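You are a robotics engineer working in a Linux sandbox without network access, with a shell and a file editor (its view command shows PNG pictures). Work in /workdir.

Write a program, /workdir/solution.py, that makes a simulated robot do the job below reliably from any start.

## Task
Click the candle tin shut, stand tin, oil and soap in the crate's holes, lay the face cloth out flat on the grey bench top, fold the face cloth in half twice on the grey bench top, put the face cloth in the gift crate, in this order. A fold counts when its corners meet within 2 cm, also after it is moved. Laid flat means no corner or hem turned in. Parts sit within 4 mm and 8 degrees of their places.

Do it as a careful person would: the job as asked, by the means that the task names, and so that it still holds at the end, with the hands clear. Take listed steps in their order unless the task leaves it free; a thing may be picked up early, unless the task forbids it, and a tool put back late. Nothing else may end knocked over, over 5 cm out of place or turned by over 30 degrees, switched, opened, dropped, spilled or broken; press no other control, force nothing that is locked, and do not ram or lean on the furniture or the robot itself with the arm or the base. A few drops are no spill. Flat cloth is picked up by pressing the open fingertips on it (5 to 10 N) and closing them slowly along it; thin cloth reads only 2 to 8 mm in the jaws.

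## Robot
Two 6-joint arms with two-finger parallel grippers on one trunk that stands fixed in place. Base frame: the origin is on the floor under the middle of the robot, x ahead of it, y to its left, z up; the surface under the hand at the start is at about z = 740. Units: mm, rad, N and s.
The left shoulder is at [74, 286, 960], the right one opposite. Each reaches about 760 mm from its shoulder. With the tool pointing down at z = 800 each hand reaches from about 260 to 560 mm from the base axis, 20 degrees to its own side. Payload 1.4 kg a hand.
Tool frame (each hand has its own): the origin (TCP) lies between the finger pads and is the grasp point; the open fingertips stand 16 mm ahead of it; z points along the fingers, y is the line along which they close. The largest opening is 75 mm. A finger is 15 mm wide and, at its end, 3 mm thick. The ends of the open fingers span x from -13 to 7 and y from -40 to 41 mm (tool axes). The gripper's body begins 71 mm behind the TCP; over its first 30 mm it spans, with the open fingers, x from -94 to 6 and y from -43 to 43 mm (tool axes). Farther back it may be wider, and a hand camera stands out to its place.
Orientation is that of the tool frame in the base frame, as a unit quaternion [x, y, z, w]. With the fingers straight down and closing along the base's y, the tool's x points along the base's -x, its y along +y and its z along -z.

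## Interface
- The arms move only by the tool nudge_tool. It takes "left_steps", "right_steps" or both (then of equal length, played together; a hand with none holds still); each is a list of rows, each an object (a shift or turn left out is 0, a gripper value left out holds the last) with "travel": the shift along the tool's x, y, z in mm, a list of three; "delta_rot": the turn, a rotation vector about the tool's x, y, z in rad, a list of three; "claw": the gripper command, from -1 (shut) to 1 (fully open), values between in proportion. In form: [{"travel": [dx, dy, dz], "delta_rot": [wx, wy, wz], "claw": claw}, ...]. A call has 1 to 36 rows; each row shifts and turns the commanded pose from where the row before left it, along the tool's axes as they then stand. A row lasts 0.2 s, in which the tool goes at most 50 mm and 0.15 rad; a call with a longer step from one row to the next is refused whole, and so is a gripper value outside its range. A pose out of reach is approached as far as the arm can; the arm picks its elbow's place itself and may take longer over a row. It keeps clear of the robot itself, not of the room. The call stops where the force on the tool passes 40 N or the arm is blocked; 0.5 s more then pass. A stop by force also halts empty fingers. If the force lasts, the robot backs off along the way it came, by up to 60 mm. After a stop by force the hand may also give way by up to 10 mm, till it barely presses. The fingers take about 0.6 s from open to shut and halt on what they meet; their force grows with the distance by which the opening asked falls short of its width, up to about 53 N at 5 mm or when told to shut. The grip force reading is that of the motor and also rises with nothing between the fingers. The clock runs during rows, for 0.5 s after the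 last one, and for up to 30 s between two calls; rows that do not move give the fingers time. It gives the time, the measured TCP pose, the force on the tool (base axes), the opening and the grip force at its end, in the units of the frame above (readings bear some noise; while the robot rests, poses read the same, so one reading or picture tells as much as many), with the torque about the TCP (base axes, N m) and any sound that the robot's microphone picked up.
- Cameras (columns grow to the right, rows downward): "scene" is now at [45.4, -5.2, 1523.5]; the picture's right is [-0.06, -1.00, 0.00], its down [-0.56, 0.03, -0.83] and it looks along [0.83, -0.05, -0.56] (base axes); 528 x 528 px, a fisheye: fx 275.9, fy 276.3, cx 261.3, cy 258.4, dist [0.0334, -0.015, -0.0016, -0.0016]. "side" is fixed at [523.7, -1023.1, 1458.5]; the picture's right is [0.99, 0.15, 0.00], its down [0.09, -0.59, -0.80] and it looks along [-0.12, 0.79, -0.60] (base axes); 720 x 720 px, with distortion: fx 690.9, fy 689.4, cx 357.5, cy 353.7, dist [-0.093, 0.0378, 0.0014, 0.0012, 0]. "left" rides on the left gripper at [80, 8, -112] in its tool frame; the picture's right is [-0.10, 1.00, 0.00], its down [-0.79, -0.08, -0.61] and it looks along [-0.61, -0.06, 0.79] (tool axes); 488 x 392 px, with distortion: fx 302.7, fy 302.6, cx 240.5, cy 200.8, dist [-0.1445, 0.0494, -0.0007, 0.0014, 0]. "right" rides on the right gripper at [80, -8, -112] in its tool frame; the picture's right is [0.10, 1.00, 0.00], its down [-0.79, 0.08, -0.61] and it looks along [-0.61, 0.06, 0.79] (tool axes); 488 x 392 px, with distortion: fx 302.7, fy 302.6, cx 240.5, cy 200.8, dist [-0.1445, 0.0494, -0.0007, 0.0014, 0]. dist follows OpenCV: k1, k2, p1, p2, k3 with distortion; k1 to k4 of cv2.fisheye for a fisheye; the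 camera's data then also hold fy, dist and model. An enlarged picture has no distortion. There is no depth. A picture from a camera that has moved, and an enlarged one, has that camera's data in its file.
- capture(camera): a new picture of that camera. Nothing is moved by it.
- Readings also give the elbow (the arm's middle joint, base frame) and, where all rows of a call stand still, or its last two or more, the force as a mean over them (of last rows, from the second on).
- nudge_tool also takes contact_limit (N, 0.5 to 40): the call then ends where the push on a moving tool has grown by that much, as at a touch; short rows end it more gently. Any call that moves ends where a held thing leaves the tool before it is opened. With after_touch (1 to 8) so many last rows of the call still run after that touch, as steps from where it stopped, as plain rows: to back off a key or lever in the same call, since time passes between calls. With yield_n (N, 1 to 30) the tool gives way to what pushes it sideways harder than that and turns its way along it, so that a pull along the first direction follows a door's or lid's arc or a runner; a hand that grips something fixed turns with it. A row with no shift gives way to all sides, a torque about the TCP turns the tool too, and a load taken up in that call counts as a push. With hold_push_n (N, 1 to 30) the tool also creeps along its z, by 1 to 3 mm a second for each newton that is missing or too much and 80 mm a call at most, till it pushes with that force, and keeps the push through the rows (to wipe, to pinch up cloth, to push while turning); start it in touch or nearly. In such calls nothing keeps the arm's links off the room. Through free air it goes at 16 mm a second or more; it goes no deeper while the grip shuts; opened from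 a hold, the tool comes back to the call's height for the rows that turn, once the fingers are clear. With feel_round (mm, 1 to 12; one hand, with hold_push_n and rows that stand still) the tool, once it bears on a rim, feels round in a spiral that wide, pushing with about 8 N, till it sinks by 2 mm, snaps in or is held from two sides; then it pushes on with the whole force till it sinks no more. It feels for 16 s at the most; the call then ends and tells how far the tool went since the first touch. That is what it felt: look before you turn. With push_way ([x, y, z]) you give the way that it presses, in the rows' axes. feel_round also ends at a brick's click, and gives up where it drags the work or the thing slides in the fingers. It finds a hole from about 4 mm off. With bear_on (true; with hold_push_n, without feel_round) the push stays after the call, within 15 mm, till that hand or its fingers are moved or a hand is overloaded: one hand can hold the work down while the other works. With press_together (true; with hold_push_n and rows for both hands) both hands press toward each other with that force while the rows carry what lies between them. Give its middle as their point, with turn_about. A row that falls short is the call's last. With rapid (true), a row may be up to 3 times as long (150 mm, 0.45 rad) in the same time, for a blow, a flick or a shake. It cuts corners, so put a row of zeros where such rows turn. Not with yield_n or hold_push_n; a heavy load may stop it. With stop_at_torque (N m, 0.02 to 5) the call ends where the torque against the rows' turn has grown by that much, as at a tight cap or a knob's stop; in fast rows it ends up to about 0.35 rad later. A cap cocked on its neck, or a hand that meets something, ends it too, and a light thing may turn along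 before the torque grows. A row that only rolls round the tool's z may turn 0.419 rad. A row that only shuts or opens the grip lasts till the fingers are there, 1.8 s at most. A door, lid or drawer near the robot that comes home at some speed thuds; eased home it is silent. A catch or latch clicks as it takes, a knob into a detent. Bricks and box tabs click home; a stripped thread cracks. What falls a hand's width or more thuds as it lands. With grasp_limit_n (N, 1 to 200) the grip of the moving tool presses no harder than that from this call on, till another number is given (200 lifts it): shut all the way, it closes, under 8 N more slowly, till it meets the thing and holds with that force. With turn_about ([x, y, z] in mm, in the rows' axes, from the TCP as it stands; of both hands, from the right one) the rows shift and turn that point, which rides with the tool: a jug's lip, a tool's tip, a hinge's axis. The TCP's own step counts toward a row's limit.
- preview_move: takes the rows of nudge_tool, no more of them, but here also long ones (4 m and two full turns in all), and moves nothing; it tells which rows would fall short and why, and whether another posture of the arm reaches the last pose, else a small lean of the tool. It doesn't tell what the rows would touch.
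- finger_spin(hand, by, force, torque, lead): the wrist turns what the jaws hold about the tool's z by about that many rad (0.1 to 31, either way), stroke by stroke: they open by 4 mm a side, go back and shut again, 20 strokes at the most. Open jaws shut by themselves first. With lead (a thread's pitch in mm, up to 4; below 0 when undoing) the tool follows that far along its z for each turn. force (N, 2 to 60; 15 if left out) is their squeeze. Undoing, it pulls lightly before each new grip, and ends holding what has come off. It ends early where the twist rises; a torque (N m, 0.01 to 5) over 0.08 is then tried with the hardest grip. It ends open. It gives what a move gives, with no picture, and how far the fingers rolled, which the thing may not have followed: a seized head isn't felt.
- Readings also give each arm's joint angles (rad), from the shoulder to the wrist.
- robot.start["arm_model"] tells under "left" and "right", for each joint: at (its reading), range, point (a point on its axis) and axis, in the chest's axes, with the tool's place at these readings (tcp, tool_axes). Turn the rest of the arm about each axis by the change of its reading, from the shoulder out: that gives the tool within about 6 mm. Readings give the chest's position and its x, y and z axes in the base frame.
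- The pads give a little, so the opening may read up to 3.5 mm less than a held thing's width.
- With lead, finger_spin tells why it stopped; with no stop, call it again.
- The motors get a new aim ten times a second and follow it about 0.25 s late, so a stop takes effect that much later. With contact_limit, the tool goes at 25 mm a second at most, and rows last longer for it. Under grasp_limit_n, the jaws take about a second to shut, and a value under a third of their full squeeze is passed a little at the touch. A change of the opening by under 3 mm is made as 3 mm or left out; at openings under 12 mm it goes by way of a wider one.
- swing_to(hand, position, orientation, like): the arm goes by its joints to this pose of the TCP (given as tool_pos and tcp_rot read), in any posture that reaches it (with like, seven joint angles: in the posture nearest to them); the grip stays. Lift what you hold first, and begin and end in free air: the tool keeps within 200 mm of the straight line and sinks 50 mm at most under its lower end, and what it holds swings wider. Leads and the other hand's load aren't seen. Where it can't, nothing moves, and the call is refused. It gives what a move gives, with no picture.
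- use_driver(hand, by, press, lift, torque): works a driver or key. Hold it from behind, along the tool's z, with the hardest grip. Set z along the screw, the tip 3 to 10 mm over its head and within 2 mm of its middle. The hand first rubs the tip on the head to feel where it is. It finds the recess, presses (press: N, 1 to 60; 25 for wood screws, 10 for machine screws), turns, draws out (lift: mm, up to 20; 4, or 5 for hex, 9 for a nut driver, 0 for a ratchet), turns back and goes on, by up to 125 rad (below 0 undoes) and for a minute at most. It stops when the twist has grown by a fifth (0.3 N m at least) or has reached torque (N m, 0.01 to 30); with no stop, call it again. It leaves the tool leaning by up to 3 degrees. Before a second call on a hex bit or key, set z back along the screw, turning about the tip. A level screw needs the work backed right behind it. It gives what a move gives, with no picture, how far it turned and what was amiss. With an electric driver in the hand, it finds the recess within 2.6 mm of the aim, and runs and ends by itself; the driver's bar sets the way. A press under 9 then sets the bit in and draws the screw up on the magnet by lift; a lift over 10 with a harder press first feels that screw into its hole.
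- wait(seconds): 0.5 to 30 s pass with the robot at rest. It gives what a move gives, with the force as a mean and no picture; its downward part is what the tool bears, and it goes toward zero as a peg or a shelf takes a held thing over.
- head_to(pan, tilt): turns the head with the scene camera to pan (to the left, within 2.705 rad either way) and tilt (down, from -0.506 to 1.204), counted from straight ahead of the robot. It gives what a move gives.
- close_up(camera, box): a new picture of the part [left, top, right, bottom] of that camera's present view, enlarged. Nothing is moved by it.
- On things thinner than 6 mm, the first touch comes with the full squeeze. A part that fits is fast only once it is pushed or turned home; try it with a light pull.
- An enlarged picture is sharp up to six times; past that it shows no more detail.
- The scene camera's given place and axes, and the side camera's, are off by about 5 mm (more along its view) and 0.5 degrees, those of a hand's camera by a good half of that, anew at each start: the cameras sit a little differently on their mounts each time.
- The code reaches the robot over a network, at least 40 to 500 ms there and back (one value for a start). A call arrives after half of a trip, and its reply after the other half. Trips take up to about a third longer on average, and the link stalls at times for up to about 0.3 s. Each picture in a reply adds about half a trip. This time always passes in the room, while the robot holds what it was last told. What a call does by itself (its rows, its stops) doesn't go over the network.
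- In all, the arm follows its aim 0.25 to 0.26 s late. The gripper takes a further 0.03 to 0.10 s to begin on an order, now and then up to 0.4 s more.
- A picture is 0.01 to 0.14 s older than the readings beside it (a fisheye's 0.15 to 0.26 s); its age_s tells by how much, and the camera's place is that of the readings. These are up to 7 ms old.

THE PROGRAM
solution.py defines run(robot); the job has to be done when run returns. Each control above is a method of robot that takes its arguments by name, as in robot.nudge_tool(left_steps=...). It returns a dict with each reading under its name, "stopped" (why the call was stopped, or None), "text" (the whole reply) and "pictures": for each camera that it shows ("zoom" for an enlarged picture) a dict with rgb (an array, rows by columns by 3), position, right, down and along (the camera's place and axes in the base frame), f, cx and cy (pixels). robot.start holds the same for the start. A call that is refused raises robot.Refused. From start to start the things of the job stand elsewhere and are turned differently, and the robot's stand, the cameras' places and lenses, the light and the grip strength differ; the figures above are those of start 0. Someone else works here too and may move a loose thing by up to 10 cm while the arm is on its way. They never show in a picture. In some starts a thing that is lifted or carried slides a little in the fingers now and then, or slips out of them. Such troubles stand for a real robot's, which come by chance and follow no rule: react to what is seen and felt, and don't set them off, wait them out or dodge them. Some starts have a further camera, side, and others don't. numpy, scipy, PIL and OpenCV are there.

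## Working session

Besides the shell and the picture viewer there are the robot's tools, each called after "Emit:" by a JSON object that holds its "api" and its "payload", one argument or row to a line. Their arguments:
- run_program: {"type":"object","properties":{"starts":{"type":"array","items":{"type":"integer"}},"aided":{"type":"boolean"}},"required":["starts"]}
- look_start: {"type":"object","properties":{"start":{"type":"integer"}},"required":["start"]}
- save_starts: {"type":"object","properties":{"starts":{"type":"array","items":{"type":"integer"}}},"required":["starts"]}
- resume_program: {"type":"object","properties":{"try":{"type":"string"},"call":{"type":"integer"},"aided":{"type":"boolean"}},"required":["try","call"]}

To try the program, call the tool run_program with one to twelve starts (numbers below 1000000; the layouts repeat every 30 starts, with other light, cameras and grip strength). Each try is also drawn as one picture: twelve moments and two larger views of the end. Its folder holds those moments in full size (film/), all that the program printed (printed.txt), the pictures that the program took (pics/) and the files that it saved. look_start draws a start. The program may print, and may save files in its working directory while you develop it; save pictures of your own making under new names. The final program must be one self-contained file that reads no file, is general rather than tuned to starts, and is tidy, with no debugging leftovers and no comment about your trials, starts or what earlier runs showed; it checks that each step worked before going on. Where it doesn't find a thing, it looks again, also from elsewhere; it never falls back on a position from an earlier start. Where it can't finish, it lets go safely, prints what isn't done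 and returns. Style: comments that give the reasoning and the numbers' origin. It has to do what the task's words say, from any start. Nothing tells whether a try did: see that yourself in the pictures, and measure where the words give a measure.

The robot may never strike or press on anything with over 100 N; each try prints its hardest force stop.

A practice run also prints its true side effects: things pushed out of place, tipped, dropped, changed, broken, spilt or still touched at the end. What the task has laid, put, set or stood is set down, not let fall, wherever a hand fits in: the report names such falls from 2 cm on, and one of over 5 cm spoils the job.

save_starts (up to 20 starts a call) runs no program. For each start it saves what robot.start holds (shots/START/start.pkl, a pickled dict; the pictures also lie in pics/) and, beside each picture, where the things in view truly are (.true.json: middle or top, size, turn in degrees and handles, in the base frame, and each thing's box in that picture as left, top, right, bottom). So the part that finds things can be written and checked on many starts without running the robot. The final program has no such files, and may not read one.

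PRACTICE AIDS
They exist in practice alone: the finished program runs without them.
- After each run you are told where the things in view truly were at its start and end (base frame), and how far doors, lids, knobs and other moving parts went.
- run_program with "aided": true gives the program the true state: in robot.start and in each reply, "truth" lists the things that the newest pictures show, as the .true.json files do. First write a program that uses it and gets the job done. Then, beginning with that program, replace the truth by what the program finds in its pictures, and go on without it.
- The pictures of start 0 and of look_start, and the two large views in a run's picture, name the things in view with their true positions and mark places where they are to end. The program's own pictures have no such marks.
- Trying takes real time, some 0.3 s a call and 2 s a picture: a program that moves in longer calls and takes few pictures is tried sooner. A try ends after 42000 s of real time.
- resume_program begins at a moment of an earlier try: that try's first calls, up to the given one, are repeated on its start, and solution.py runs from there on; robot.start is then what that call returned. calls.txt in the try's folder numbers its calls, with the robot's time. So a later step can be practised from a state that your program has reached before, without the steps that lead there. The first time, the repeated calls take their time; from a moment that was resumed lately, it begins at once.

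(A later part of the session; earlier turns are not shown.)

View /workdir/dev/m1.png

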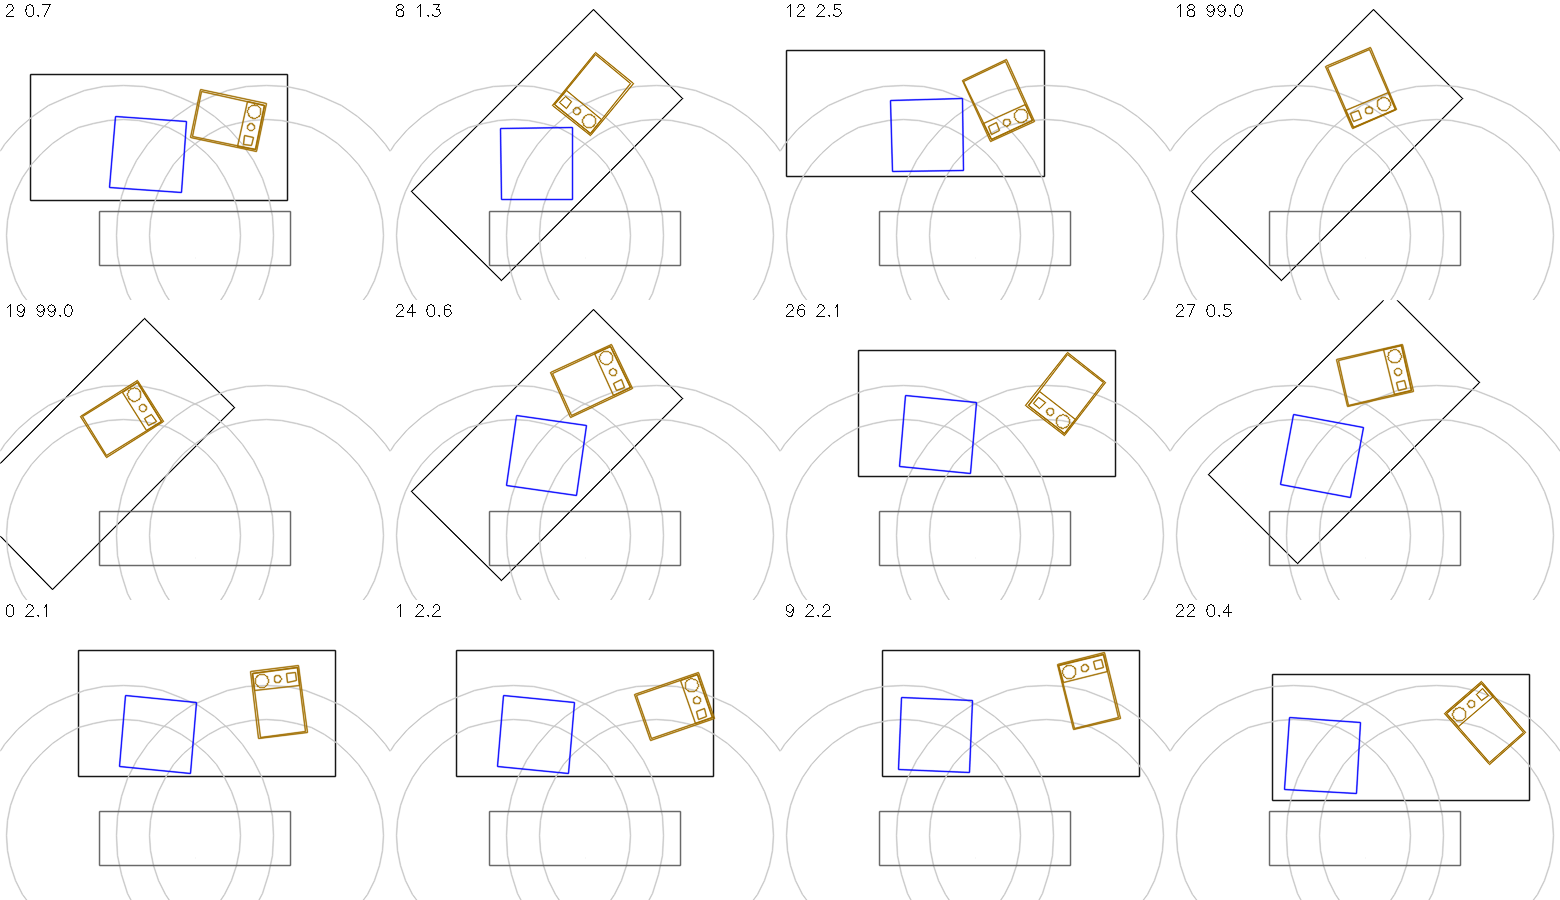

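```bash
cd /workdir && ls src dev && wc -l src/* && cat src/60_cloth_moves.py
```

```text
dev:
b1.py
base0.py
build.py
bx.py
c0.py
c1.py
c10.py
c11.py
c2.py
c3.py
c4.py
c5.py
c6.py
c7.py
c8.py
c9.py
cal.pkl
cm.py
common.py
cv1.py
cv2_.py
debug.py
dm.py
dry.py
e1.py
e2.py
e3.py
e4.py
e5.py
ed.py
f1.py
f2.py
f3.py
f4.py
fit0.py
fit1.py
fit2.py
fx.py
h0.py
hs.py
k1.py
k2.py
kin0.py
layouts.py
lg.sh
locks
m1.png
m2.png
m3.png
mc.py
mock.py
mont.py
old_folds.py
r1.py
r2.py
s1.py
s1p.py
shape.py
sol.py
summ.py
t1.py
t2.py
t3.py
t4.py
t5.py
t6.py
t7.py
t_ik.py
top.py
util.py
v1.py
v2.py
v3.py
v4.py
v5.py
x1.py
y1.py
y2.py
y3.py
y4.py
y5.py
y6.py
y7.py
y8.py
z1.py
z2.py

src:
10_geometry.py
15_things.py
20_camera.py
30_robot.py
40_survey.py
45_finding.py
50_placing.py
52_crate.py
55_cloth_sight.py
60_cloth_moves.py
65_cloth_work.py
80_job.py
   252 src/10_geometry.py
    93 src/15_things.py
   313 src/20_camera.py
   294 src/30_robot.py
   169 src/40_survey.py
   150 src/45_finding.py
   322 src/50_placing.py
   136 src/52_crate.py
   206 src/55_cloth_sight.py
   322 src/60_cloth_moves.py
   287 src/65_cloth_work.py
    83 src/80_job.py
  2627 total


# ------------------------------------------------------ carrying the cloth
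# Most work on the cloth is one kind of move: pinch it, lift it, and draw it down onto a site.
# The pinches ride in a frame whose x points from them to the cloth's body.

# Its place in that frame, at the start and once the cloth hangs, the hand's possible orientations
# in it (each with a cost), and the opening to begin with: 30 mm gathers one layer, 60 mm all.
Pinch = namedtuple("Pinch", "at spread grips opening")
Hold = namedtuple("Hold", "pinch R")
HOVER = 75.0
GRIPPED = 1.2                       # empty jaws read under 1 mm, cloth 2 mm or more
RELEASE = 30.0                      # an opening that frees four layers
QUARTER = np.pi / 2


def closing_along(line, cost=0.0):
    return [(tool(line + QUARTER), cost), (tool(line - QUARTER), cost)]


def fingertips(T):
    return T[..., :3, 3] + FINGERTIP * T[..., :3, 2]


def reaching(arm, tips, R, free=1.0, swing=0.0, step=0.04):
    """Poses with the fingertips at `tips`, swung outward from the orientation R as the reach needs
    (else by `swing`), and their cost, which is infinite out of reach. Unless `free`, the jaws stay level."""
    hinge, jaws = at_height(heading(bearing(tips - arm_base(arm.side)) - np.pi / 2), 0), R[..., 1]
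    level = jaws * (jaws * hinge).sum(-1, keepdims=True)
    swings = np.arange(-0.32, 1.3, step)
    R = rotmat(unit(level + np.asarray(free)[..., None] * (hinge - level))[..., None, :] * swings[:, None]) @ R[..., None, :, :]
    T = pose(tips[..., None, :] - FINGERTIP * R[..., 2] + 6 * abs(R[..., 2:, 0]) * UP, R)      # the tip is 12 mm wide
    lowest = apply(T, [(100, 0, -105), (-94, 45, -56), (-94, -45, -56)])[..., 2].min(-1)     # camera and body
    cost = np.where((arm.slack(T) > 0.1) & (lowest > TABLE + 18), abs(swings - np.asarray(swing)[..., None]), np.inf)
    return np.take_along_axis(T, cost.argmin(-1)[..., None, None, None], -3)[..., 0, :, :], cost.min(-1)


def stations(frame, rows):
    """Poses from rows of x, height, yaw and the angle by which the fingers point towards +x."""
    x, height, yaw, over = np.array([tuple(row) + (0, 0)[:4 - len(row)] for row in rows], float).T
    return frame[..., None, :, :] @ pose(np.c_[x, 0 * x, height], turn(2, yaw) @ turn(1, -over))


def course(start, lift, site, lay):
    """Frames in small steps up from the start and down onto the site, and how many lead up to over the site."""
    keys = np.concatenate([stations(start, lift), stations(site, lay)])
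    pieces = [between(A, B, int(rows_needed(A, B, 22)) + 1) for A, B in zip(keys, keys[1:])]
    return np.concatenate(pieces), sum(map(len, pieces[:len(lift)]))


def holding(arm, frames, at, R, free=1.0, swing=0.0, step=0.04):
    """The poses and costs of a hand that rides in the frames."""
    tips = (frames @ np.concatenate([at_height(at, 0), np.ones(np.shape(at)[:-1] + (1,))], -1)[..., None])[..., :3, 0]
    swing = swing * np.minimum((tips[..., 2] - TABLE) / 250, 1)
    return reaching(arm, tips, frames[..., :3, :3] @ R, free, swing, step)


def downward(arms):
    """Straight down in the tools' axes, as a way to push. Two hands share one."""
    return unit(-sum(arm.T[2, :3] for arm in arms)).tolist()


def closing(arms):
    """Gripper commands that shut the fingers slowly, by 5 mm a row."""
    return [claw_for(w) for w in np.r_[np.arange(max(arm.opening for arm in arms) - 5, 8, -5), 0]]


def free_sites(rig, footprint, run, count=900, clearance=22):
    """Frames on the bench in which the points of `footprint` lie on it, clear of its edges, of
    the things and of the robot's shoulder plate, which would hide them. `run` are points that the
    hanging cloth passes."""
    rng, n = np.random.default_rng(2), 40000
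    sites = rig.bench @ pose(at_height(rng.uniform(-BENCH, BENCH, (n, 2)), 0), turn(2, rng.uniform(-np.pi, np.pi, n)))
    sites = sites[np.min([norm(sites[:, :2, 3] - arm_base(side)[:2]) for side in (1, -1)], 0) < 720]
    for points, edge in ((footprint, 14), (run, -25)):
        sites = sites[(BENCH - abs(apply(inv(rig.bench) @ sites, at_height(points, 0))[..., :2])).min((1, 2)) > edge]
    for points, plate in ((footprint, 45), (run, 25)):
        spots = apply(sites, at_height(np.vstack([points, along_loop(np.array(points, float), 30)[0]]), 10))
        sites = sites[((distance(spots + 120 * UP, OWN_BODY) > plate)
                       & (distance(spots, [rig.wall()]) > 22) & (distance(spots, rig.things()) > clearance)).all(-1)]
    return sites[:count]


class Carry:
    """A planned move of the cloth: which hand holds where, and the poses that it goes through."""

    def __init__(self, rig, holds, start, lift, site, lay, swing=0.0):
        self.rig, self.holds, self.start, self.site = rig, holds, start, site
        self.frames, self.top = course(start, [(0, 8)] + lift, site, lay)
        progress = np.clip(np.arange(len(self.frames)) / self.top, 0, 1)[:, None]
        free = np.maximum.accumulate(np.clip((self.frames[:, 2, 3] - TABLE - 15) / 60, 0, 1))
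        self.tracks, self.down, self.feasible = {}, {}, True
        for arm, (pinch, R) in holds.items():
            at = pinch.at + progress ** 3 * np.subtract(pinch.spread, pinch.at)
            self.tracks[arm], cost = holding(arm, self.frames, at, R, free, swing)
            # Hands that lean towards each other come in from their own sides.
            at = pinch.at - np.outer([40, 15, 0], R[:2, 2])
            self.down[arm], reach = holding(arm, stations(start, [(0, HOVER), (0, 35), (0, 0)]), at, R,
                                            np.array([1, 0.3, 0]))
            self.feasible &= np.isfinite(cost.sum() + reach.sum())

    def clear(self):
        """Whether the arms keep clear of everything but the bench and the crate's floor."""
        rig = self.rig
        solids = [s for s in rig.things() if s[-1] > TABLE + CRATE.FLOOR + 1] + [rig.wall()]
        ways = {arm: np.concatenate([self.down[arm], self.tracks[arm][::2], self.tracks[arm][-1:]]) for arm in self.holds}
        for arm, way in ways.items():
            other = rig.other(arm)
            beside = ways.get(other, np.broadcast_to(other.rest, way.shape))
            for part, opening in ((slice(3), self.holds[arm].pinch.opening), (slice(3, None), 36.0)):
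                if rig.room(arm, way[part], opening, beside[part], solids).min() < 7:
                    return False
        return True

    def pinch(self):
        """Presses the open fingertips on the cloth and closes them along it, as the task says.
        A miss is tried again, a little wider and firmer."""
        rig, arms = self.rig, list(self.holds)
        for attempt in range(3):
            opening = min(self.holds[arms[0]].pinch.opening + 5 * attempt, WIDE_OPEN)
            push = dict(hold_push_n=(8 if opening < 50 else 9) + attempt)
            rig.move({arm: [self.down[arm][1], shifted(self.down[arm][2], UP * (5 + opening / 7))] for arm in arms},
                     16, opening)
            trace(rig, "down")  #D
            settle = 5 if opening < 50 else 8
            for _ in range(4):      # cloth that slips under a fingertip may end the call early
                if not rig.still(arms, [None] * settle + closing(arms), push_way=downward(arms), **push)["stopped"]:
                    break
                settle = 0
            for arm in arms:  #D
                log("pinch", attempt, opening, arm.name, fmt(arm.T), "off", fingertips(arm.T) - fingertips(self.down[arm][2]), "w", arm.opening, arm.force)  #D
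            arms = [arm for arm in arms if arm.opening < GRIPPED]
            if not arms:
                return
            rig.move({arm: shifted(arm.T, UP * 15) for arm in arms}, 10)
        raise Trouble("the cloth could not be pinched")

    def follow(self, first, last):
        """Goes along a part of the tracks; after a stop, on from the nearest pose. Cloth that one
        hand loses early is put back, so that it keeps its shape."""
        for _ in range(4):
            stopped = self.rig.move({arm: track[first:last] for arm, track in self.tracks.items()}, 30)
            first += np.argmin(sum(norm(track[first:last, :3, 3] - arm.T[:3, 3]) for arm, track in self.tracks.items()))
            lost = [arm.opening < GRIPPED for arm in self.holds]
            if any(lost) and first < self.top:
                self.rig.move({arm: track[first::-1] for arm, track in self.tracks.items()}, 30)
            if all(lost) or any(lost) and first < self.top:
                raise Trouble("the cloth slipped out")
            if not stopped:
                return
        raise Trouble("the cloth could not be carried on")

    def let_go(self, drift=(0, 0, 0), opening=36.0):
        """Opens the fingers while they drift on, apart and up, which draws out what the pinches had gathered."""
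        rig, tracks = self.rig, {}
        for arm in self.holds:
            outward = unit(arm.T[:3, 3] - rig.other(arm).T[:3, 3]) * (1, 1, 0) * (len(self.holds) - 1)
            by = np.array(drift) @ [self.site[:3, 0], outward, UP] + UP * abs(arm.T[2, 1]) * opening / 2
            keys = [arm.T]
            for tips in fingertips(arm.T) + np.array([by, by + 20 * UP, by + HOVER * UP + 20 * outward]):
                T, cost = reaching(arm, tips, keys[-1][:3, :3])
                keys.append(shifted(T, tips - fingertips(T)) if cost < 0.35 else keys[-1])
            tracks[arm] = np.concatenate([between(A, B, n) for A, B, n in zip(keys, keys[1:], (6, 3, 4))])
        rig.play(tracks, [claw_for(w) for w in np.linspace(max(arm.opening for arm in tracks) + 5, opening, 5)])

    def run(self, release, aim=None):
        """`aim` is asked over the site by how much each hand's way down has to be shifted."""
        self.rig.travel({arm: self.down[arm][0] if arm in self.holds else arm.rest for arm in self.rig.arms},
                        max(hold.pinch.opening for hold in self.holds.values()))
        try:
            self.pinch()
            trace(self.rig, "pinched")  #D
            self.follow(0, 5)       # a poor pinch fails on the first centimetres
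            if aim:
                self.follow(5, self.top)
                trace(self.rig, "hung")  #D
                ramp = np.clip((np.arange(len(self.frames)) + 1 - self.top) / 3, 0, 1)[:, None]
                self.tracks = {arm: shifted(self.tracks[arm], ramp * at_height(by, 0)) for arm, by in aim().items()}
            self.follow(self.top if aim else 5, None)
            trace(self.rig, "laid")  #D
        except Trouble:
            self.let_go()
            raise
        self.let_go(*release)


def plan_carry(rig, start, pinches, lift, sites, costs, lay, swing=0.0):
    """The cheapest clear Carry, or None. `lift` is its way up from the frame `start`, `lay` its way
    down onto one of the sites, each of which has a cost of its own."""
    near, far = stations(start, [(0, 0), lift[-1]]), stations(sites, [lay[0], lay[-1]])
    plans = []
    for arms in permutations(rig.arms, len(pinches)):
        choices = []
        for arm, pinch in zip(arms, pinches):
            options = []
            for R, penalty in pinch.grips:
                first = holding(arm, near, pinch.at, R, np.array([0, 1]), swing)[1]
                if np.isfinite(first.sum()):
                    last = holding(arm, far, pinch.spread, R, 1.0, swing, 0.16)[1]
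                    options.append((Hold(pinch, R), penalty + first[0] + last @ (0.3, 1)))
            choices.append(options)
        for chosen in product(*choices):
            total = costs + sum(cost for _, cost in chosen)
            if len(arms) == 2:      # the left hand stays on the left, or nearly
                left = np.sign(arms[0].side * pinches[0].at[1])
                across = np.minimum(left * sites[:, 1, 1], left * start[1, 1])
                total = total + np.where(across < -0.35, np.inf, np.maximum(-across, 0))
            best = np.argsort(total)[:np.isfinite(total).sum()]
            plans += [(total[i], dict(zip(arms, [hold for hold, _ in chosen])), sites[i])
                      for i in best[[k * k for k in range(10) if k * k < len(best)]]]
    for total, holds, site in sorted(plans, key=lambda plan: plan[0])[:60]:
        carry = Carry(rig, holds, start, lift, site, lay, swing)
        if carry.feasible and carry.clear():
            carry.cost = total
            return carry


class Scoop(Carry):
    """A move of the folded cloth, held by its faces. A pinch from above rolls its layers against
    each other; here the hand leans far over and its lower finger slides under the edge instead."""

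    def __init__(self, rig, arm, R, start, opening, lean, slide):
        self.rig, self.arm, self.R, self.start, self.opening = rig, arm, R, start, opening
        self.holds = {arm: None}
        self.gape = (opening / 2 + 3) * heading(lean)       # from the lower fingertip to midway between both
        self.way_in = self.riding(stations(start, [tuple(tip + self.gape) + (0, lean)
                                                   for tip in np.array([(-30, 70), (-14, 6), (slide, 0)])]))
        self.shut = (slide + self.gape[0], self.gape[1], 0, lean)

    def riding(self, frames):
        T = frames @ pose(-FINGERTIP * self.R[:, 2], self.R)
        return shifted(T, 6 * abs(T[..., 2:3, 0]) * UP)      # the tip is 12 mm wide

    def lead(self, lift, site, lay):
        """Plans the way on from the grip."""
        self.frames, self.top = course(self.start, lift, site, lay)
        self.site, self.tracks = site, {self.arm: self.riding(self.frames)}
        return self

    def way_out(self, T):
        back = np.sign(0.1 - T[:3, 2] @ self.site[:3, 0]) * self.site[:3, 0]
        return shifted(T, np.array([0 * UP, 22 * back + 14 * UP, 40 * back + 60 * UP]))

    def ways(self):
        track = self.tracks[self.arm]
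        return (self.way_in, self.opening), (track[::2], 8.0), (self.way_out(track[-1]), RELEASE)

    def slack(self):
        return min(self.arm.slack(way).min() for way, _ in self.ways())

    def clear(self):
        rig, arm = self.rig, self.arm
        for way, opening in self.ways():
            hand = arm.hand(opening)
            if (rig.room(arm, way, opening, rig.other(arm).rest, rig.things() + [rig.wall()]).min() < 3
                    or gap(moved_spheres(way, hand[hand[:, 2] < -20]), rig.furniture()).min() < 3):
                return False
        return True

    def pinch(self):
        """The finger shoves the strip until its edge buckles up. Two layers read 5 to 9 mm in the
        jaws, the top one alone 3 to 4.5: then the hand backs out and goes in deeper."""
        rig, arm = self.rig, self.arm
        rig.travel({arm: self.way_in[0], rig.other(arm): rig.other(arm).rest}, self.opening)
        way = (self.way_in[2] - self.way_in[1])[:3, 3] * (1, 1, 0)
        for deeper in (0, 22):
            rig.move({arm: self.way_in[1]}, 16)
            by = way + deeper * unit(way)
            trace(rig, "down")  #D
            rig.play({arm: np.concatenate([[arm.T] * 6, between(arm.T, shifted(arm.T, by), int(norm(by) / 4.5))])},
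                     hold_push_n=2.0, push_way=downward([arm]))
            trace(rig, "slid")  #D
            rig.still([arm], closing([arm]))
            trace(rig, "shut")  #D
            if arm.opening > 4.7:
                return
            rig.still([arm], [claw_for(self.opening), None])
        raise Trouble("the cloth's edge could not be taken up")

    def let_go(self):
        """Opens the fingers and draws them out backward."""
        arm, way = self.arm, self.way_out(self.arm.T)
        track = np.concatenate([[arm.T] * 4] + [between(A, B, 4) for A, B in zip(way, way[1:])])
        self.rig.play({arm: track}, [claw_for(w) for w in np.linspace(min(arm.opening + 5, RELEASE), RELEASE, 4)])


def plan_scoop(rig, start, sites, lift, lay, opening, lean, slide):
    """The clear Scoop that keeps its joints the farthest from their stops, or None."""
    plans = []
    for arm, way, tilt in product(rig.arms, (QUARTER, -QUARTER), (-0.2, 0, 0.25, 0.5, 0.75)):
        def scoop():
            return Scoop(rig, arm, tool(way, tilt), start, opening, lean, slide)
        if arm.slack(scoop().way_in).min() > 0.08:
            for site in sites:
                plan = scoop().lead([scoop().shut] + lift, site, lay)
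                plan.cost = 0.3 * abs(tilt) - min(plan.slack(), 0.4)
                plans += [plan] * int(plan.slack() > 0.08)
    return next((plan for plan in sorted(plans, key=lambda plan: plan.cost) if plan.clear()), None)


def cheapest(plans):
    return min(filter(None, plans), key=lambda carry: carry.cost, default=None)


def stroke(rig, spot, by, level, push=2.5):
    """Slides the top layer, which lies `level` above the bench, with the tips of the shut fingers."""
    tips = at_height([spot, spot, spot + by, spot + by], TABLE + level + np.array([55, 3, 3, 55]))
    plans = []
    for arm, swerve in product(rig.arms, np.arange(-1.6, 1.7, 0.4)):
        way, cost = reaching(arm, tips, tool(bearing(tips[0] - arm_base(arm.side)) + swerve))
        if np.isfinite(cost.sum()) and rig.room(arm, way, 0.0, rig.other(arm).rest, rig.things() + [rig.wall()]).min() > 4:
            plans.append((cost[1] + 0.1 * abs(swerve) + norm(arm.T[:3, 3] - tips[0]) / 3000, arm, way))
    if not plans:
        raise Trouble("no hand can stroke the cloth there")
    _, arm, way = min(plans, key=lambda plan: plan[0])
    rig.travel({arm: way[0]}, 0.0)
    rig.move({arm: way[1]}, 16)
    end = shifted(arm.T, at_height(by, 0))
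    track = np.concatenate([[arm.T] * 4, between(arm.T, end, int(norm(by) / 4) + 2), [end]])
    rig.play({arm: track}, hold_push_n=push, push_way=downward([arm]))
    log("stroke", arm.name, "by", by, "went", fingertips(arm.T) - tips[1], arm.force)  #D
    rig.move({arm: [shifted(arm.T, UP * 15), way[3]]}, 15)
```

```bash
cd /workdir && cat src/65_cloth_work.py
```

```text
# ---------------------------------------------------- laying the cloth flat
SQUARE = [(-15, -150), (285, -150), (285, 150), (-15, 150)]        # the flat cloth, from its held hem
INSET = 13.0            # a pinch this far from a hem has its outer finger on the bench beside it
UNROLL = ((12, 3, 4),)  # the drift with which such a pinch is let go
APART = ((0, 14, 0),)


def pair_costs(rig, frames, free):
    """What it costs the two hands to hold a hem that runs through each frame."""
    return sum(np.min([holding(arm, frames, (0, 132 * arm.side), R, free, 0.0, 0.08)[1] for R, _ in closing_along(0)], 0)
               for arm in rig.arms)


def flat_sites(rig):
    """Places for the flat cloth, and their costs: those of folding it there, away from the robot."""
    sites = free_sites(rig, SQUARE, [(350, -150), (350, 150)], 3000)
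    frames = np.array([sites @ pose([135, 0, 0], turn(2, k * QUARTER)) for k in range(4)])
    frames = frames[np.argmax(frames[..., 0, 0], 0), np.arange(len(sites))]
    costs = pair_costs(rig, frames @ pose([-125, 0, 0]), 0.0) + pair_costs(rig, frames @ pose([115, 0, 0]), 1.0)
    costs += 3 * abs(yaw_of(frames) + 0.1) + norm(frames[:, :2, 3] - (400, 180)) / 60
    best = np.argsort(costs)[:min(np.isfinite(costs).sum(), 700)]
    if not len(best):
        raise Trouble("there is no room on the bench for the cloth within both hands' reach")
    return sites[best], costs[best]


def corner_spot(corner, hem, reach):
    """Where to pinch a corner, next to its edge `hem`, with fingertips that stand within `reach`."""
    inward = np.array([-hem[1], hem[0]]) * (1 if hem is corner.first else -1)
    if corner.angle < 1.1:          # a narrow tip is simply taken between the fingers
        return corner.xy + (reach + 8) * hem + 12 * inward
    return corner.xy + reach * (hem / np.tan(min(corner.angle, 2.0) / 2) + inward)


def hem_pairs(outline):
    """Pairs of corners with what may be a hem between them, each with its merit. One of them may
    be turned under: that still opens the cloth far enough to show a better hem."""
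    pairs = []
    for a, b in permutations(outline.corners, 2):
        length, edge = norm(b.xy - a.xy), outline.edge(a.index, b.index)
        bow = abs(cross2(edge - a.xy, unit(b.xy - a.xy))).max()
        if CLOTH - 90 < length < CLOTH + 15 and bow < 38:
            merit = np.clip(sorted((a.merit, b.merit)), -1, 2.5) @ (0.6, 0.4)
            if outline.area > 0.8 * CLOTH ** 2:
                merit -= abs(a.angle - QUARTER) + abs(b.angle - QUARTER)
            pairs.append((merit - bow / 25 - max(CLOTH - 15 - length, 0) / 50, a, b))
    return pairs


def plan_hem_lay(rig, outline, a, b, sites, costs, across=0.2):
    """Both hands take a hem by its corners, let the cloth hang and draw it out over the bench."""
    opening = 38.0 if outline.area > 0.8 * CLOTH ** 2 else 33.0
    spots = [corner_spot(a, a.first, opening / 2 + 5), corner_spot(b, b.second, opening / 2 + 5)]
    start = standing(np.mean(spots, 0), bearing(spots[1] - spots[0]) + QUARTER)
    half = norm(spots[1] - spots[0]) / 2
    # The ridge that a pinch raises takes some cloth; wrinkles in the hem give some back.
    wide = half - 8 + np.clip((CLOTH - norm(b.xy - a.xy)) / 2, 0, 6)
    grips = closing_along(0) + closing_along(QUARTER, across)       # it buckles badly on the bias
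    pinches = [Pinch((0, side * half), (0, side * wide), grips, opening) for side in (1, -1)]
    # The hands travel farther than they sink, so that the cloth is drawn taut behind them.
    lay = [(325, 330), (320, 285), (265, 240), (185, 160), (110, 82), (55, 30), (22, 10), (0, 2)]
    return plan_carry(rig, start, pinches, [(5, 40), (60, 180), (90, 320)],
                      sites, costs + 0.5 * (sites[:, 0, 0] > 0), lay, 0.6)


def plan_turn_over(rig, a, b, sites, costs):
    """Takes a hem of the open cloth and lays it out upside down. The hem's flap then lies on top,
    where it unrolls by itself, and the next hem to be taken is the other one."""
    start = edge_frame(a.xy, b.xy) @ pose([INSET, 0, 0])
    half = norm(b.xy - a.xy) / 2 - 16
    pinches = [Pinch((0, side * half), (0, side * (half + 2)), closing_along(0), 36.0) for side in (1, -1)]
    lay = [(-315, 320), (-310, 275), (-255, 230), (-178, 155), (-105, 82), (-52, 36), (-20, 20), (0, 14)]
    sites = sites @ pose([29, 0, 0], turn(2, np.pi))
    swerve = abs(wrap(yaw_of(sites) - yaw_of(start)))
    return plan_carry(rig, start, pinches, [(5, 40), (50, 180), (60, 315)], sites, costs + 0.5 * swerve, lay, 0.3)


def plan_corner_lay(rig, corner, home, askew, clearance=22):
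    """One hand lets the cloth hang from a corner. Drawn out sideways from there it lies doubled
    along its diagonal, as a triangle with two hems free."""
    inward = unit(corner.first + corner.second)
    start = standing(corner.xy + 29 * inward, bearing(inward))
    grips = closing_along(QUARTER, askew) + closing_along(QUARTER / 2, 0.5) + closing_along(-QUARTER / 2, 0.5)
    plans = []
    for side in (1, -1):        # the side of the track on which the triangle's apex comes to lie
        sites = free_sites(rig, [(-20, 0), (255, 125 * side), (385, -135 * side)], [(440, -70), (440, 70)], 3000, clearance)
        costs = norm(apply(sites, [(200, 0, 0)])[:, 0, :2] - home) / 100 + 1 - side * sites[:, :2, 1] @ unit(home)
        best, yaw = np.argsort(costs)[:200], -side * QUARTER
        lay = [(420, 410, yaw), (420, 350, yaw), (330, 220, yaw), (220, 110, 0.9 * yaw), (100, 35, 0.7 * yaw), (0, 8, 0.5 * yaw)]
        plans.append(plan_carry(rig, start, [Pinch((0, 0), (0, 0), grips, 36.0)],
                                [(5, 40), (60, 200), (100, 400)], sites[best], costs[best], lay))
    return cheapest(plans)


def smooth_corners(rig, outline):
    """Strokes the ends of the shortest hem apart, where pinches have left it wrinkled."""
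    k = np.argmin(outline.sides)
    points = np.roll(outline.rim[outline.quad], -k, 0)
    for corner, other, beyond in (points[[0, 1, 3]], points[[1, 0, 2]]):
        out = unit(corner - other)
        stroke(rig, corner - 14 * out + 12 * unit(beyond - corner), out * ((CLOTH - outline.sides[k]) / 2 + 4), LAYER)


def lay_flat(rig, rng):
    """Lays the cloth out again and again until it is seen to lie flat: by a hem if one shows, else
    by a corner. A little chance in the choice keeps it from repeating a move that leads nowhere."""
    sites, costs = flat_sites(rig)
    home, last, stuck, area = apply(sites[0], (135, 0, 0))[:2], np.zeros(2), 0, 0.0
    smoothed = missed = False
    for _ in range(16):
        outline = look_at_cloth(rig)
        if outline.lies_flat():
            return outline
        budget()  #D
        smoothed = not smoothed and outline.lies_flat(40)
        stuck = stuck + 1 if abs(outline.area - area) < 0.08 * CLOTH ** 2 else 0
        area, carry = outline.area, None
        try:
            if smoothed:
                smooth_corners(rig, outline)
                continue
            opened, drift = area > 0.8 * CLOTH ** 2, APART
            pairs = [(merit + rng.normal(0, 0.1 + 0.2 * min(stuck, 2)) - 2 * (norm((a.xy + b.xy) / 2 - last) < 90), a, b)
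                     for merit, a, b in hem_pairs(outline)]
            for merit, a, b in sorted(pairs, key=lambda pair: -pair[0])[:4]:
                if carry is None and opened and merit > -1.3:
                    carry = plan_turn_over(rig, a, b, sites, costs)
                    drift = UNROLL if carry else drift
                    log("turn over", a.xy, b.xy, merit, bool(carry))  #D
                if carry is None and merit > -1.3 and (stuck < 2 or opened):
                    carry = plan_hem_lay(rig, outline, a, b, sites, costs)
                    log("hem", a.xy, b.xy, merit, bool(carry))  #D
            # Hung from any point, the cloth's lowest point is a real corner: so the far end comes next.
            for corner in sorted(outline.corners, key=lambda c: rng.normal(0, 0.2) - c.merit + 2 * (norm(c.xy - last) < 60))[:5]:
                if carry is None:
                    carry, stuck = plan_corner_lay(rig, corner, home, 1.0 * missed), 0
                    log("corner", corner.xy, corner.merit, bool(carry))  #D
            if carry is None:
                break
            log_carry(carry)  #D
            carry.run(drift)
            last, missed = carry.site[:2, 3], False
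        except Trouble as trouble:
            log("trouble", trouble)  #D
            missed = not missed
    raise Trouble("the cloth would not lie flat")


# -------------------------------------------------------- folding the cloth

def middle_of(edge):
    return edge[np.argmin(abs(norm(edge - edge[0]) - norm(edge - edge[-1])))]


def tilted_along(line):
    """Grips whose jaws close along a line, at several tilts; the carry keeps the one it begins with."""
    return [(tool(line + way, tilt), 0.4 * abs(tilt)) for way in (QUARTER, -QUARTER) for tilt in (0, 0.25, 0.5, 0.7)]


def edge_frame(left, right):
    return standing((left + right) / 2, bearing(left - right) - QUARTER)


def near_first(outline):
    """The four corners, anticlockwise from the left end of the edge that is nearest to the robot."""
    return np.roll(outline.rim[outline.quad], -np.argmin([middle_of(edge)[0] for edge in outline.edges]), 0)


def plan_first_fold(rig, corners, drag, aside):
    """Draws the cloth so far towards the robot, then lifts its near hem over to the far one, in an
    arc so low that it drags no more. Held 60 mm high, the hem reaches 22 mm less far."""
    a, b, c, d = corners
    half = norm(a - b) / 2 - 16
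    pinches = [Pinch((0, y * half), (0, y * (half - 2)), tilted_along(0), 36.0) for y in (1, -1)]
    lift = [(0, 30), (min(22 - drag, 0), 60)] if drag else [(22, 30)]
    lift += [(62 - drag, 75), (110 - drag, 90)]
    return plan_carry(rig, edge_frame(a, b) @ pose([INSET, 0, 0]), pinches, lift,
                      (edge_frame(d, c) @ pose([-60 - drag, aside, 0]))[None], np.zeros(1), [(-62, 74), (-22, 43), (0, 18)])


def fold_once(rig, outline, aside=-8.5):
    """Both hands carry the near hem over to the far one. The pinch drags the cloth by a varying
    amount, so each hand looks at its far corner just before the layers touch; after that they
    cling together. Gives the four corners: right below, right above, left above, left below."""
    a, b, c, d = corners = near_first(outline)
    axes = ahead, left = edge_frame(d, c)[:2, :2].T
    # The second fold needs the strip's middle within about 450 mm, and all of it on the bench.
    room = min((apply(inv(rig.bench), at_height([a + d, b + c], 0) / 2)[:, 0].min() + BENCH[0] - 30)
               / (ahead @ rig.bench[:2, 0]), (c + d)[0] / 2 - 75 - 450)
    drags = [drag for drag in np.arange(min(room, 130), 25, -25)] + [0]
    carry, drag = next(((carry, drag) for drag in drags for carry in [plan_first_fold(rig, corners, drag, aside)] if carry),
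                       (None, 0))
    if carry is None:
        raise Trouble("the hands cannot fold the cloth where it lies")
    log("drag", drag)  #D
    below = {arm: corner - (11 + drag) * ahead for arm, corner in zip(rig.arms, (d, c))}

    def aim():
        misses = []
        for arm in rig.arms:
            view = rig.hand_view(arm)
            below[arm] = lying_corner(view, below[arm], ahead, arm.side * left)
            save_view(rig, view, "f1_hand", corner=below[arm], u=ahead, w=arm.side * left)  #D
            # The unrolled corner comes to lie 44 mm ahead of the fingertips.
            misses.append(axes @ (below[arm] - fingertips(carry.tracks[arm][-1])[:2]) - (44, -aside))
        misses = np.array(misses)
        misses[:, 1] = misses[:, 1].mean()      # the hem does not stretch
        log("aim", misses.ravel())  #D
        return dict(zip(rig.arms, misses @ axes))

    watch(rig, carry, "f1", edge_frame(d, c) @ pose([-drag, 0, 0]), (a, b, c, d))  #D
    carry.run(UNROLL, aim)
    pairs = []
    for arm, view in zip(rig.arms, look_down(rig, {arm: at_height(xy, TABLE + 12) for arm, xy in below.items()})):
        out = np.array([ahead, arm.side * left])
        envelope = lying_corner(view, below[arm], *out, 14)
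        above = top_corner(view, envelope, *out, 14)
        # Where the lower layer does not stick out, it lies where it was seen before.
        hidden = out @ (envelope - above) < 3
        pairs.append([above, envelope + (hidden * np.minimum(out @ (below[arm] - envelope), 0)) @ out])
        save_view(rig, view, "f1_down", corner=below[arm], u=out[0], w=out[1], found=pairs[-1], envelope=envelope)  #D
    return np.array(pairs[1][::-1] + pairs[0])


def plan_second_fold(rig, corners, inside=72.0, slide=37.0):
    """Plans to carry the strip's left end over to the right one."""
    taken, other = corners[2:].mean(0), corners[:2].mean(0)
    span = norm(other - taken) - 25
    start = standing(taken, bearing(other - taken))
    start = start @ pose([((corners[2:] - taken) @ start[:2, 0]).min(), -inside, 0])
    for back in (0.6, 0.4, 0.2, 0.02):       # leaning back at the end, as far as the arm reaches
        plan = plan_scoop(rig, start, [start @ pose([span, 0, 0])], *turning_over(span, back), 44.0, 1.05, slide)
        if plan:
            plan.rows = turning_over(span, back)
            plan.back = back  #D
            return plan
    raise Trouble("no hand can fold the cloth again where it lies")


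def turning_over(span, back):
    """The rows that lift a scooped edge, from 20 mm within it, and that lay it down upside down."""
    return ([(20, 26, 0, 1.05), (0.16 * span, 55, 0, 0.75), (0.32 * span, 88, 0, 0.2), (0.52 * span, 105, 0, -0.5 * back)],
            [(-0.28 * span, 86, 0, -back), (-0.1 * span, 52, 0, -back), (0, 28, 0, -back)])


def fold_again(rig, outline, corners):
    """The finger shoves the strip before it gets under, so it is drawn taut again, and where its
    other end then lies tells how much of it is within the jaws. Gives where the corners should be."""
    scoop = plan_second_fold(rig, corners)
    arm, start = scoop.arm, scoop.start
    axes = ahead, outward = start[:2, :2].T
    before = lying_corner(outline.view, (corners[:2] @ axes.T).max(0) @ axes, ahead, outward, 2 * LAYER)
    watch(rig, scoop, "f2", standing(corners[0], yaw_of(start)))  #D
    try:
        scoop.pinch()
        rig.move({arm: scoop.riding(stations(start, [(8, 24, 0, 1.05)]))}, 8, rest=1)
        trace(rig, "taut")  #D
        view = rig.close_view(at_height(before - 60 * ahead, TABLE), 150)
        shove = lying_corner(view, before - 18 * ahead, ahead, outward, 2 * LAYER) - before
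        save_view(rig, view, "f2_head", corner=before + shove, before=before, u=ahead, w=outward)  #D
        still = corners[:2] + shove
        within = (fingertips(arm.T)[:2] - shove - corners[3]) @ ahead
        # The inner layer has the shorter way round the fold, and comes out 18 mm longer.
        inner = (axes @ (corners[2] - corners[3]) * (-1, 1) + (18, -2)) @ axes
        top = still.mean(0) - inner / 2
        log("within", within, "shove", axes @ shove, "inner", axes @ inner)  #D
        lift, lay = scoop.rows
        site = standing(top - (within + 4) * ahead + ((start[:2, 3] - corners[3]) @ outward) * outward, yaw_of(start))
        scoop.lead(lift, site, lay).follow(0, None)
        trace(rig, "laid")  #D
    finally:
        scoop.let_go()
    return np.vstack([still, top + inner, top]), axes


def plan_stow(rig, corner, along, across, sites, offset=55.0, inset=55.0, floor=TABLE):
    """One wide pinch next to the open corner takes all four layers; they are drawn out diagonally
    onto a site. `along` and `across` point from that corner into the stack, and the jaws close `along`."""
    spot = corner + offset * along + inset * across
    start = standing(spot, bearing(along + across), floor + 12)
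    middle = apply(inv(start), at_height(corner + 75 * (along + across), floor + 12))
    sites = sites @ pose(np.zeros(3), turn(2, QUARTER / 2)) @ pose(-middle)
    pinch = Pinch((0, 0), (0, 0), tilted_along(bearing(along) - yaw_of(start)), WIDE_OPEN)
    lay = [(65, 190), (65, 112), (56, 80), (34, 50), (12, 30), (0, 18)]
    return plan_carry(rig, start, [pinch], [(0, 40), (10, 180)], sites, 0.2 * abs(wrap(yaw_of(sites) - yaw_of(start))), lay)
```

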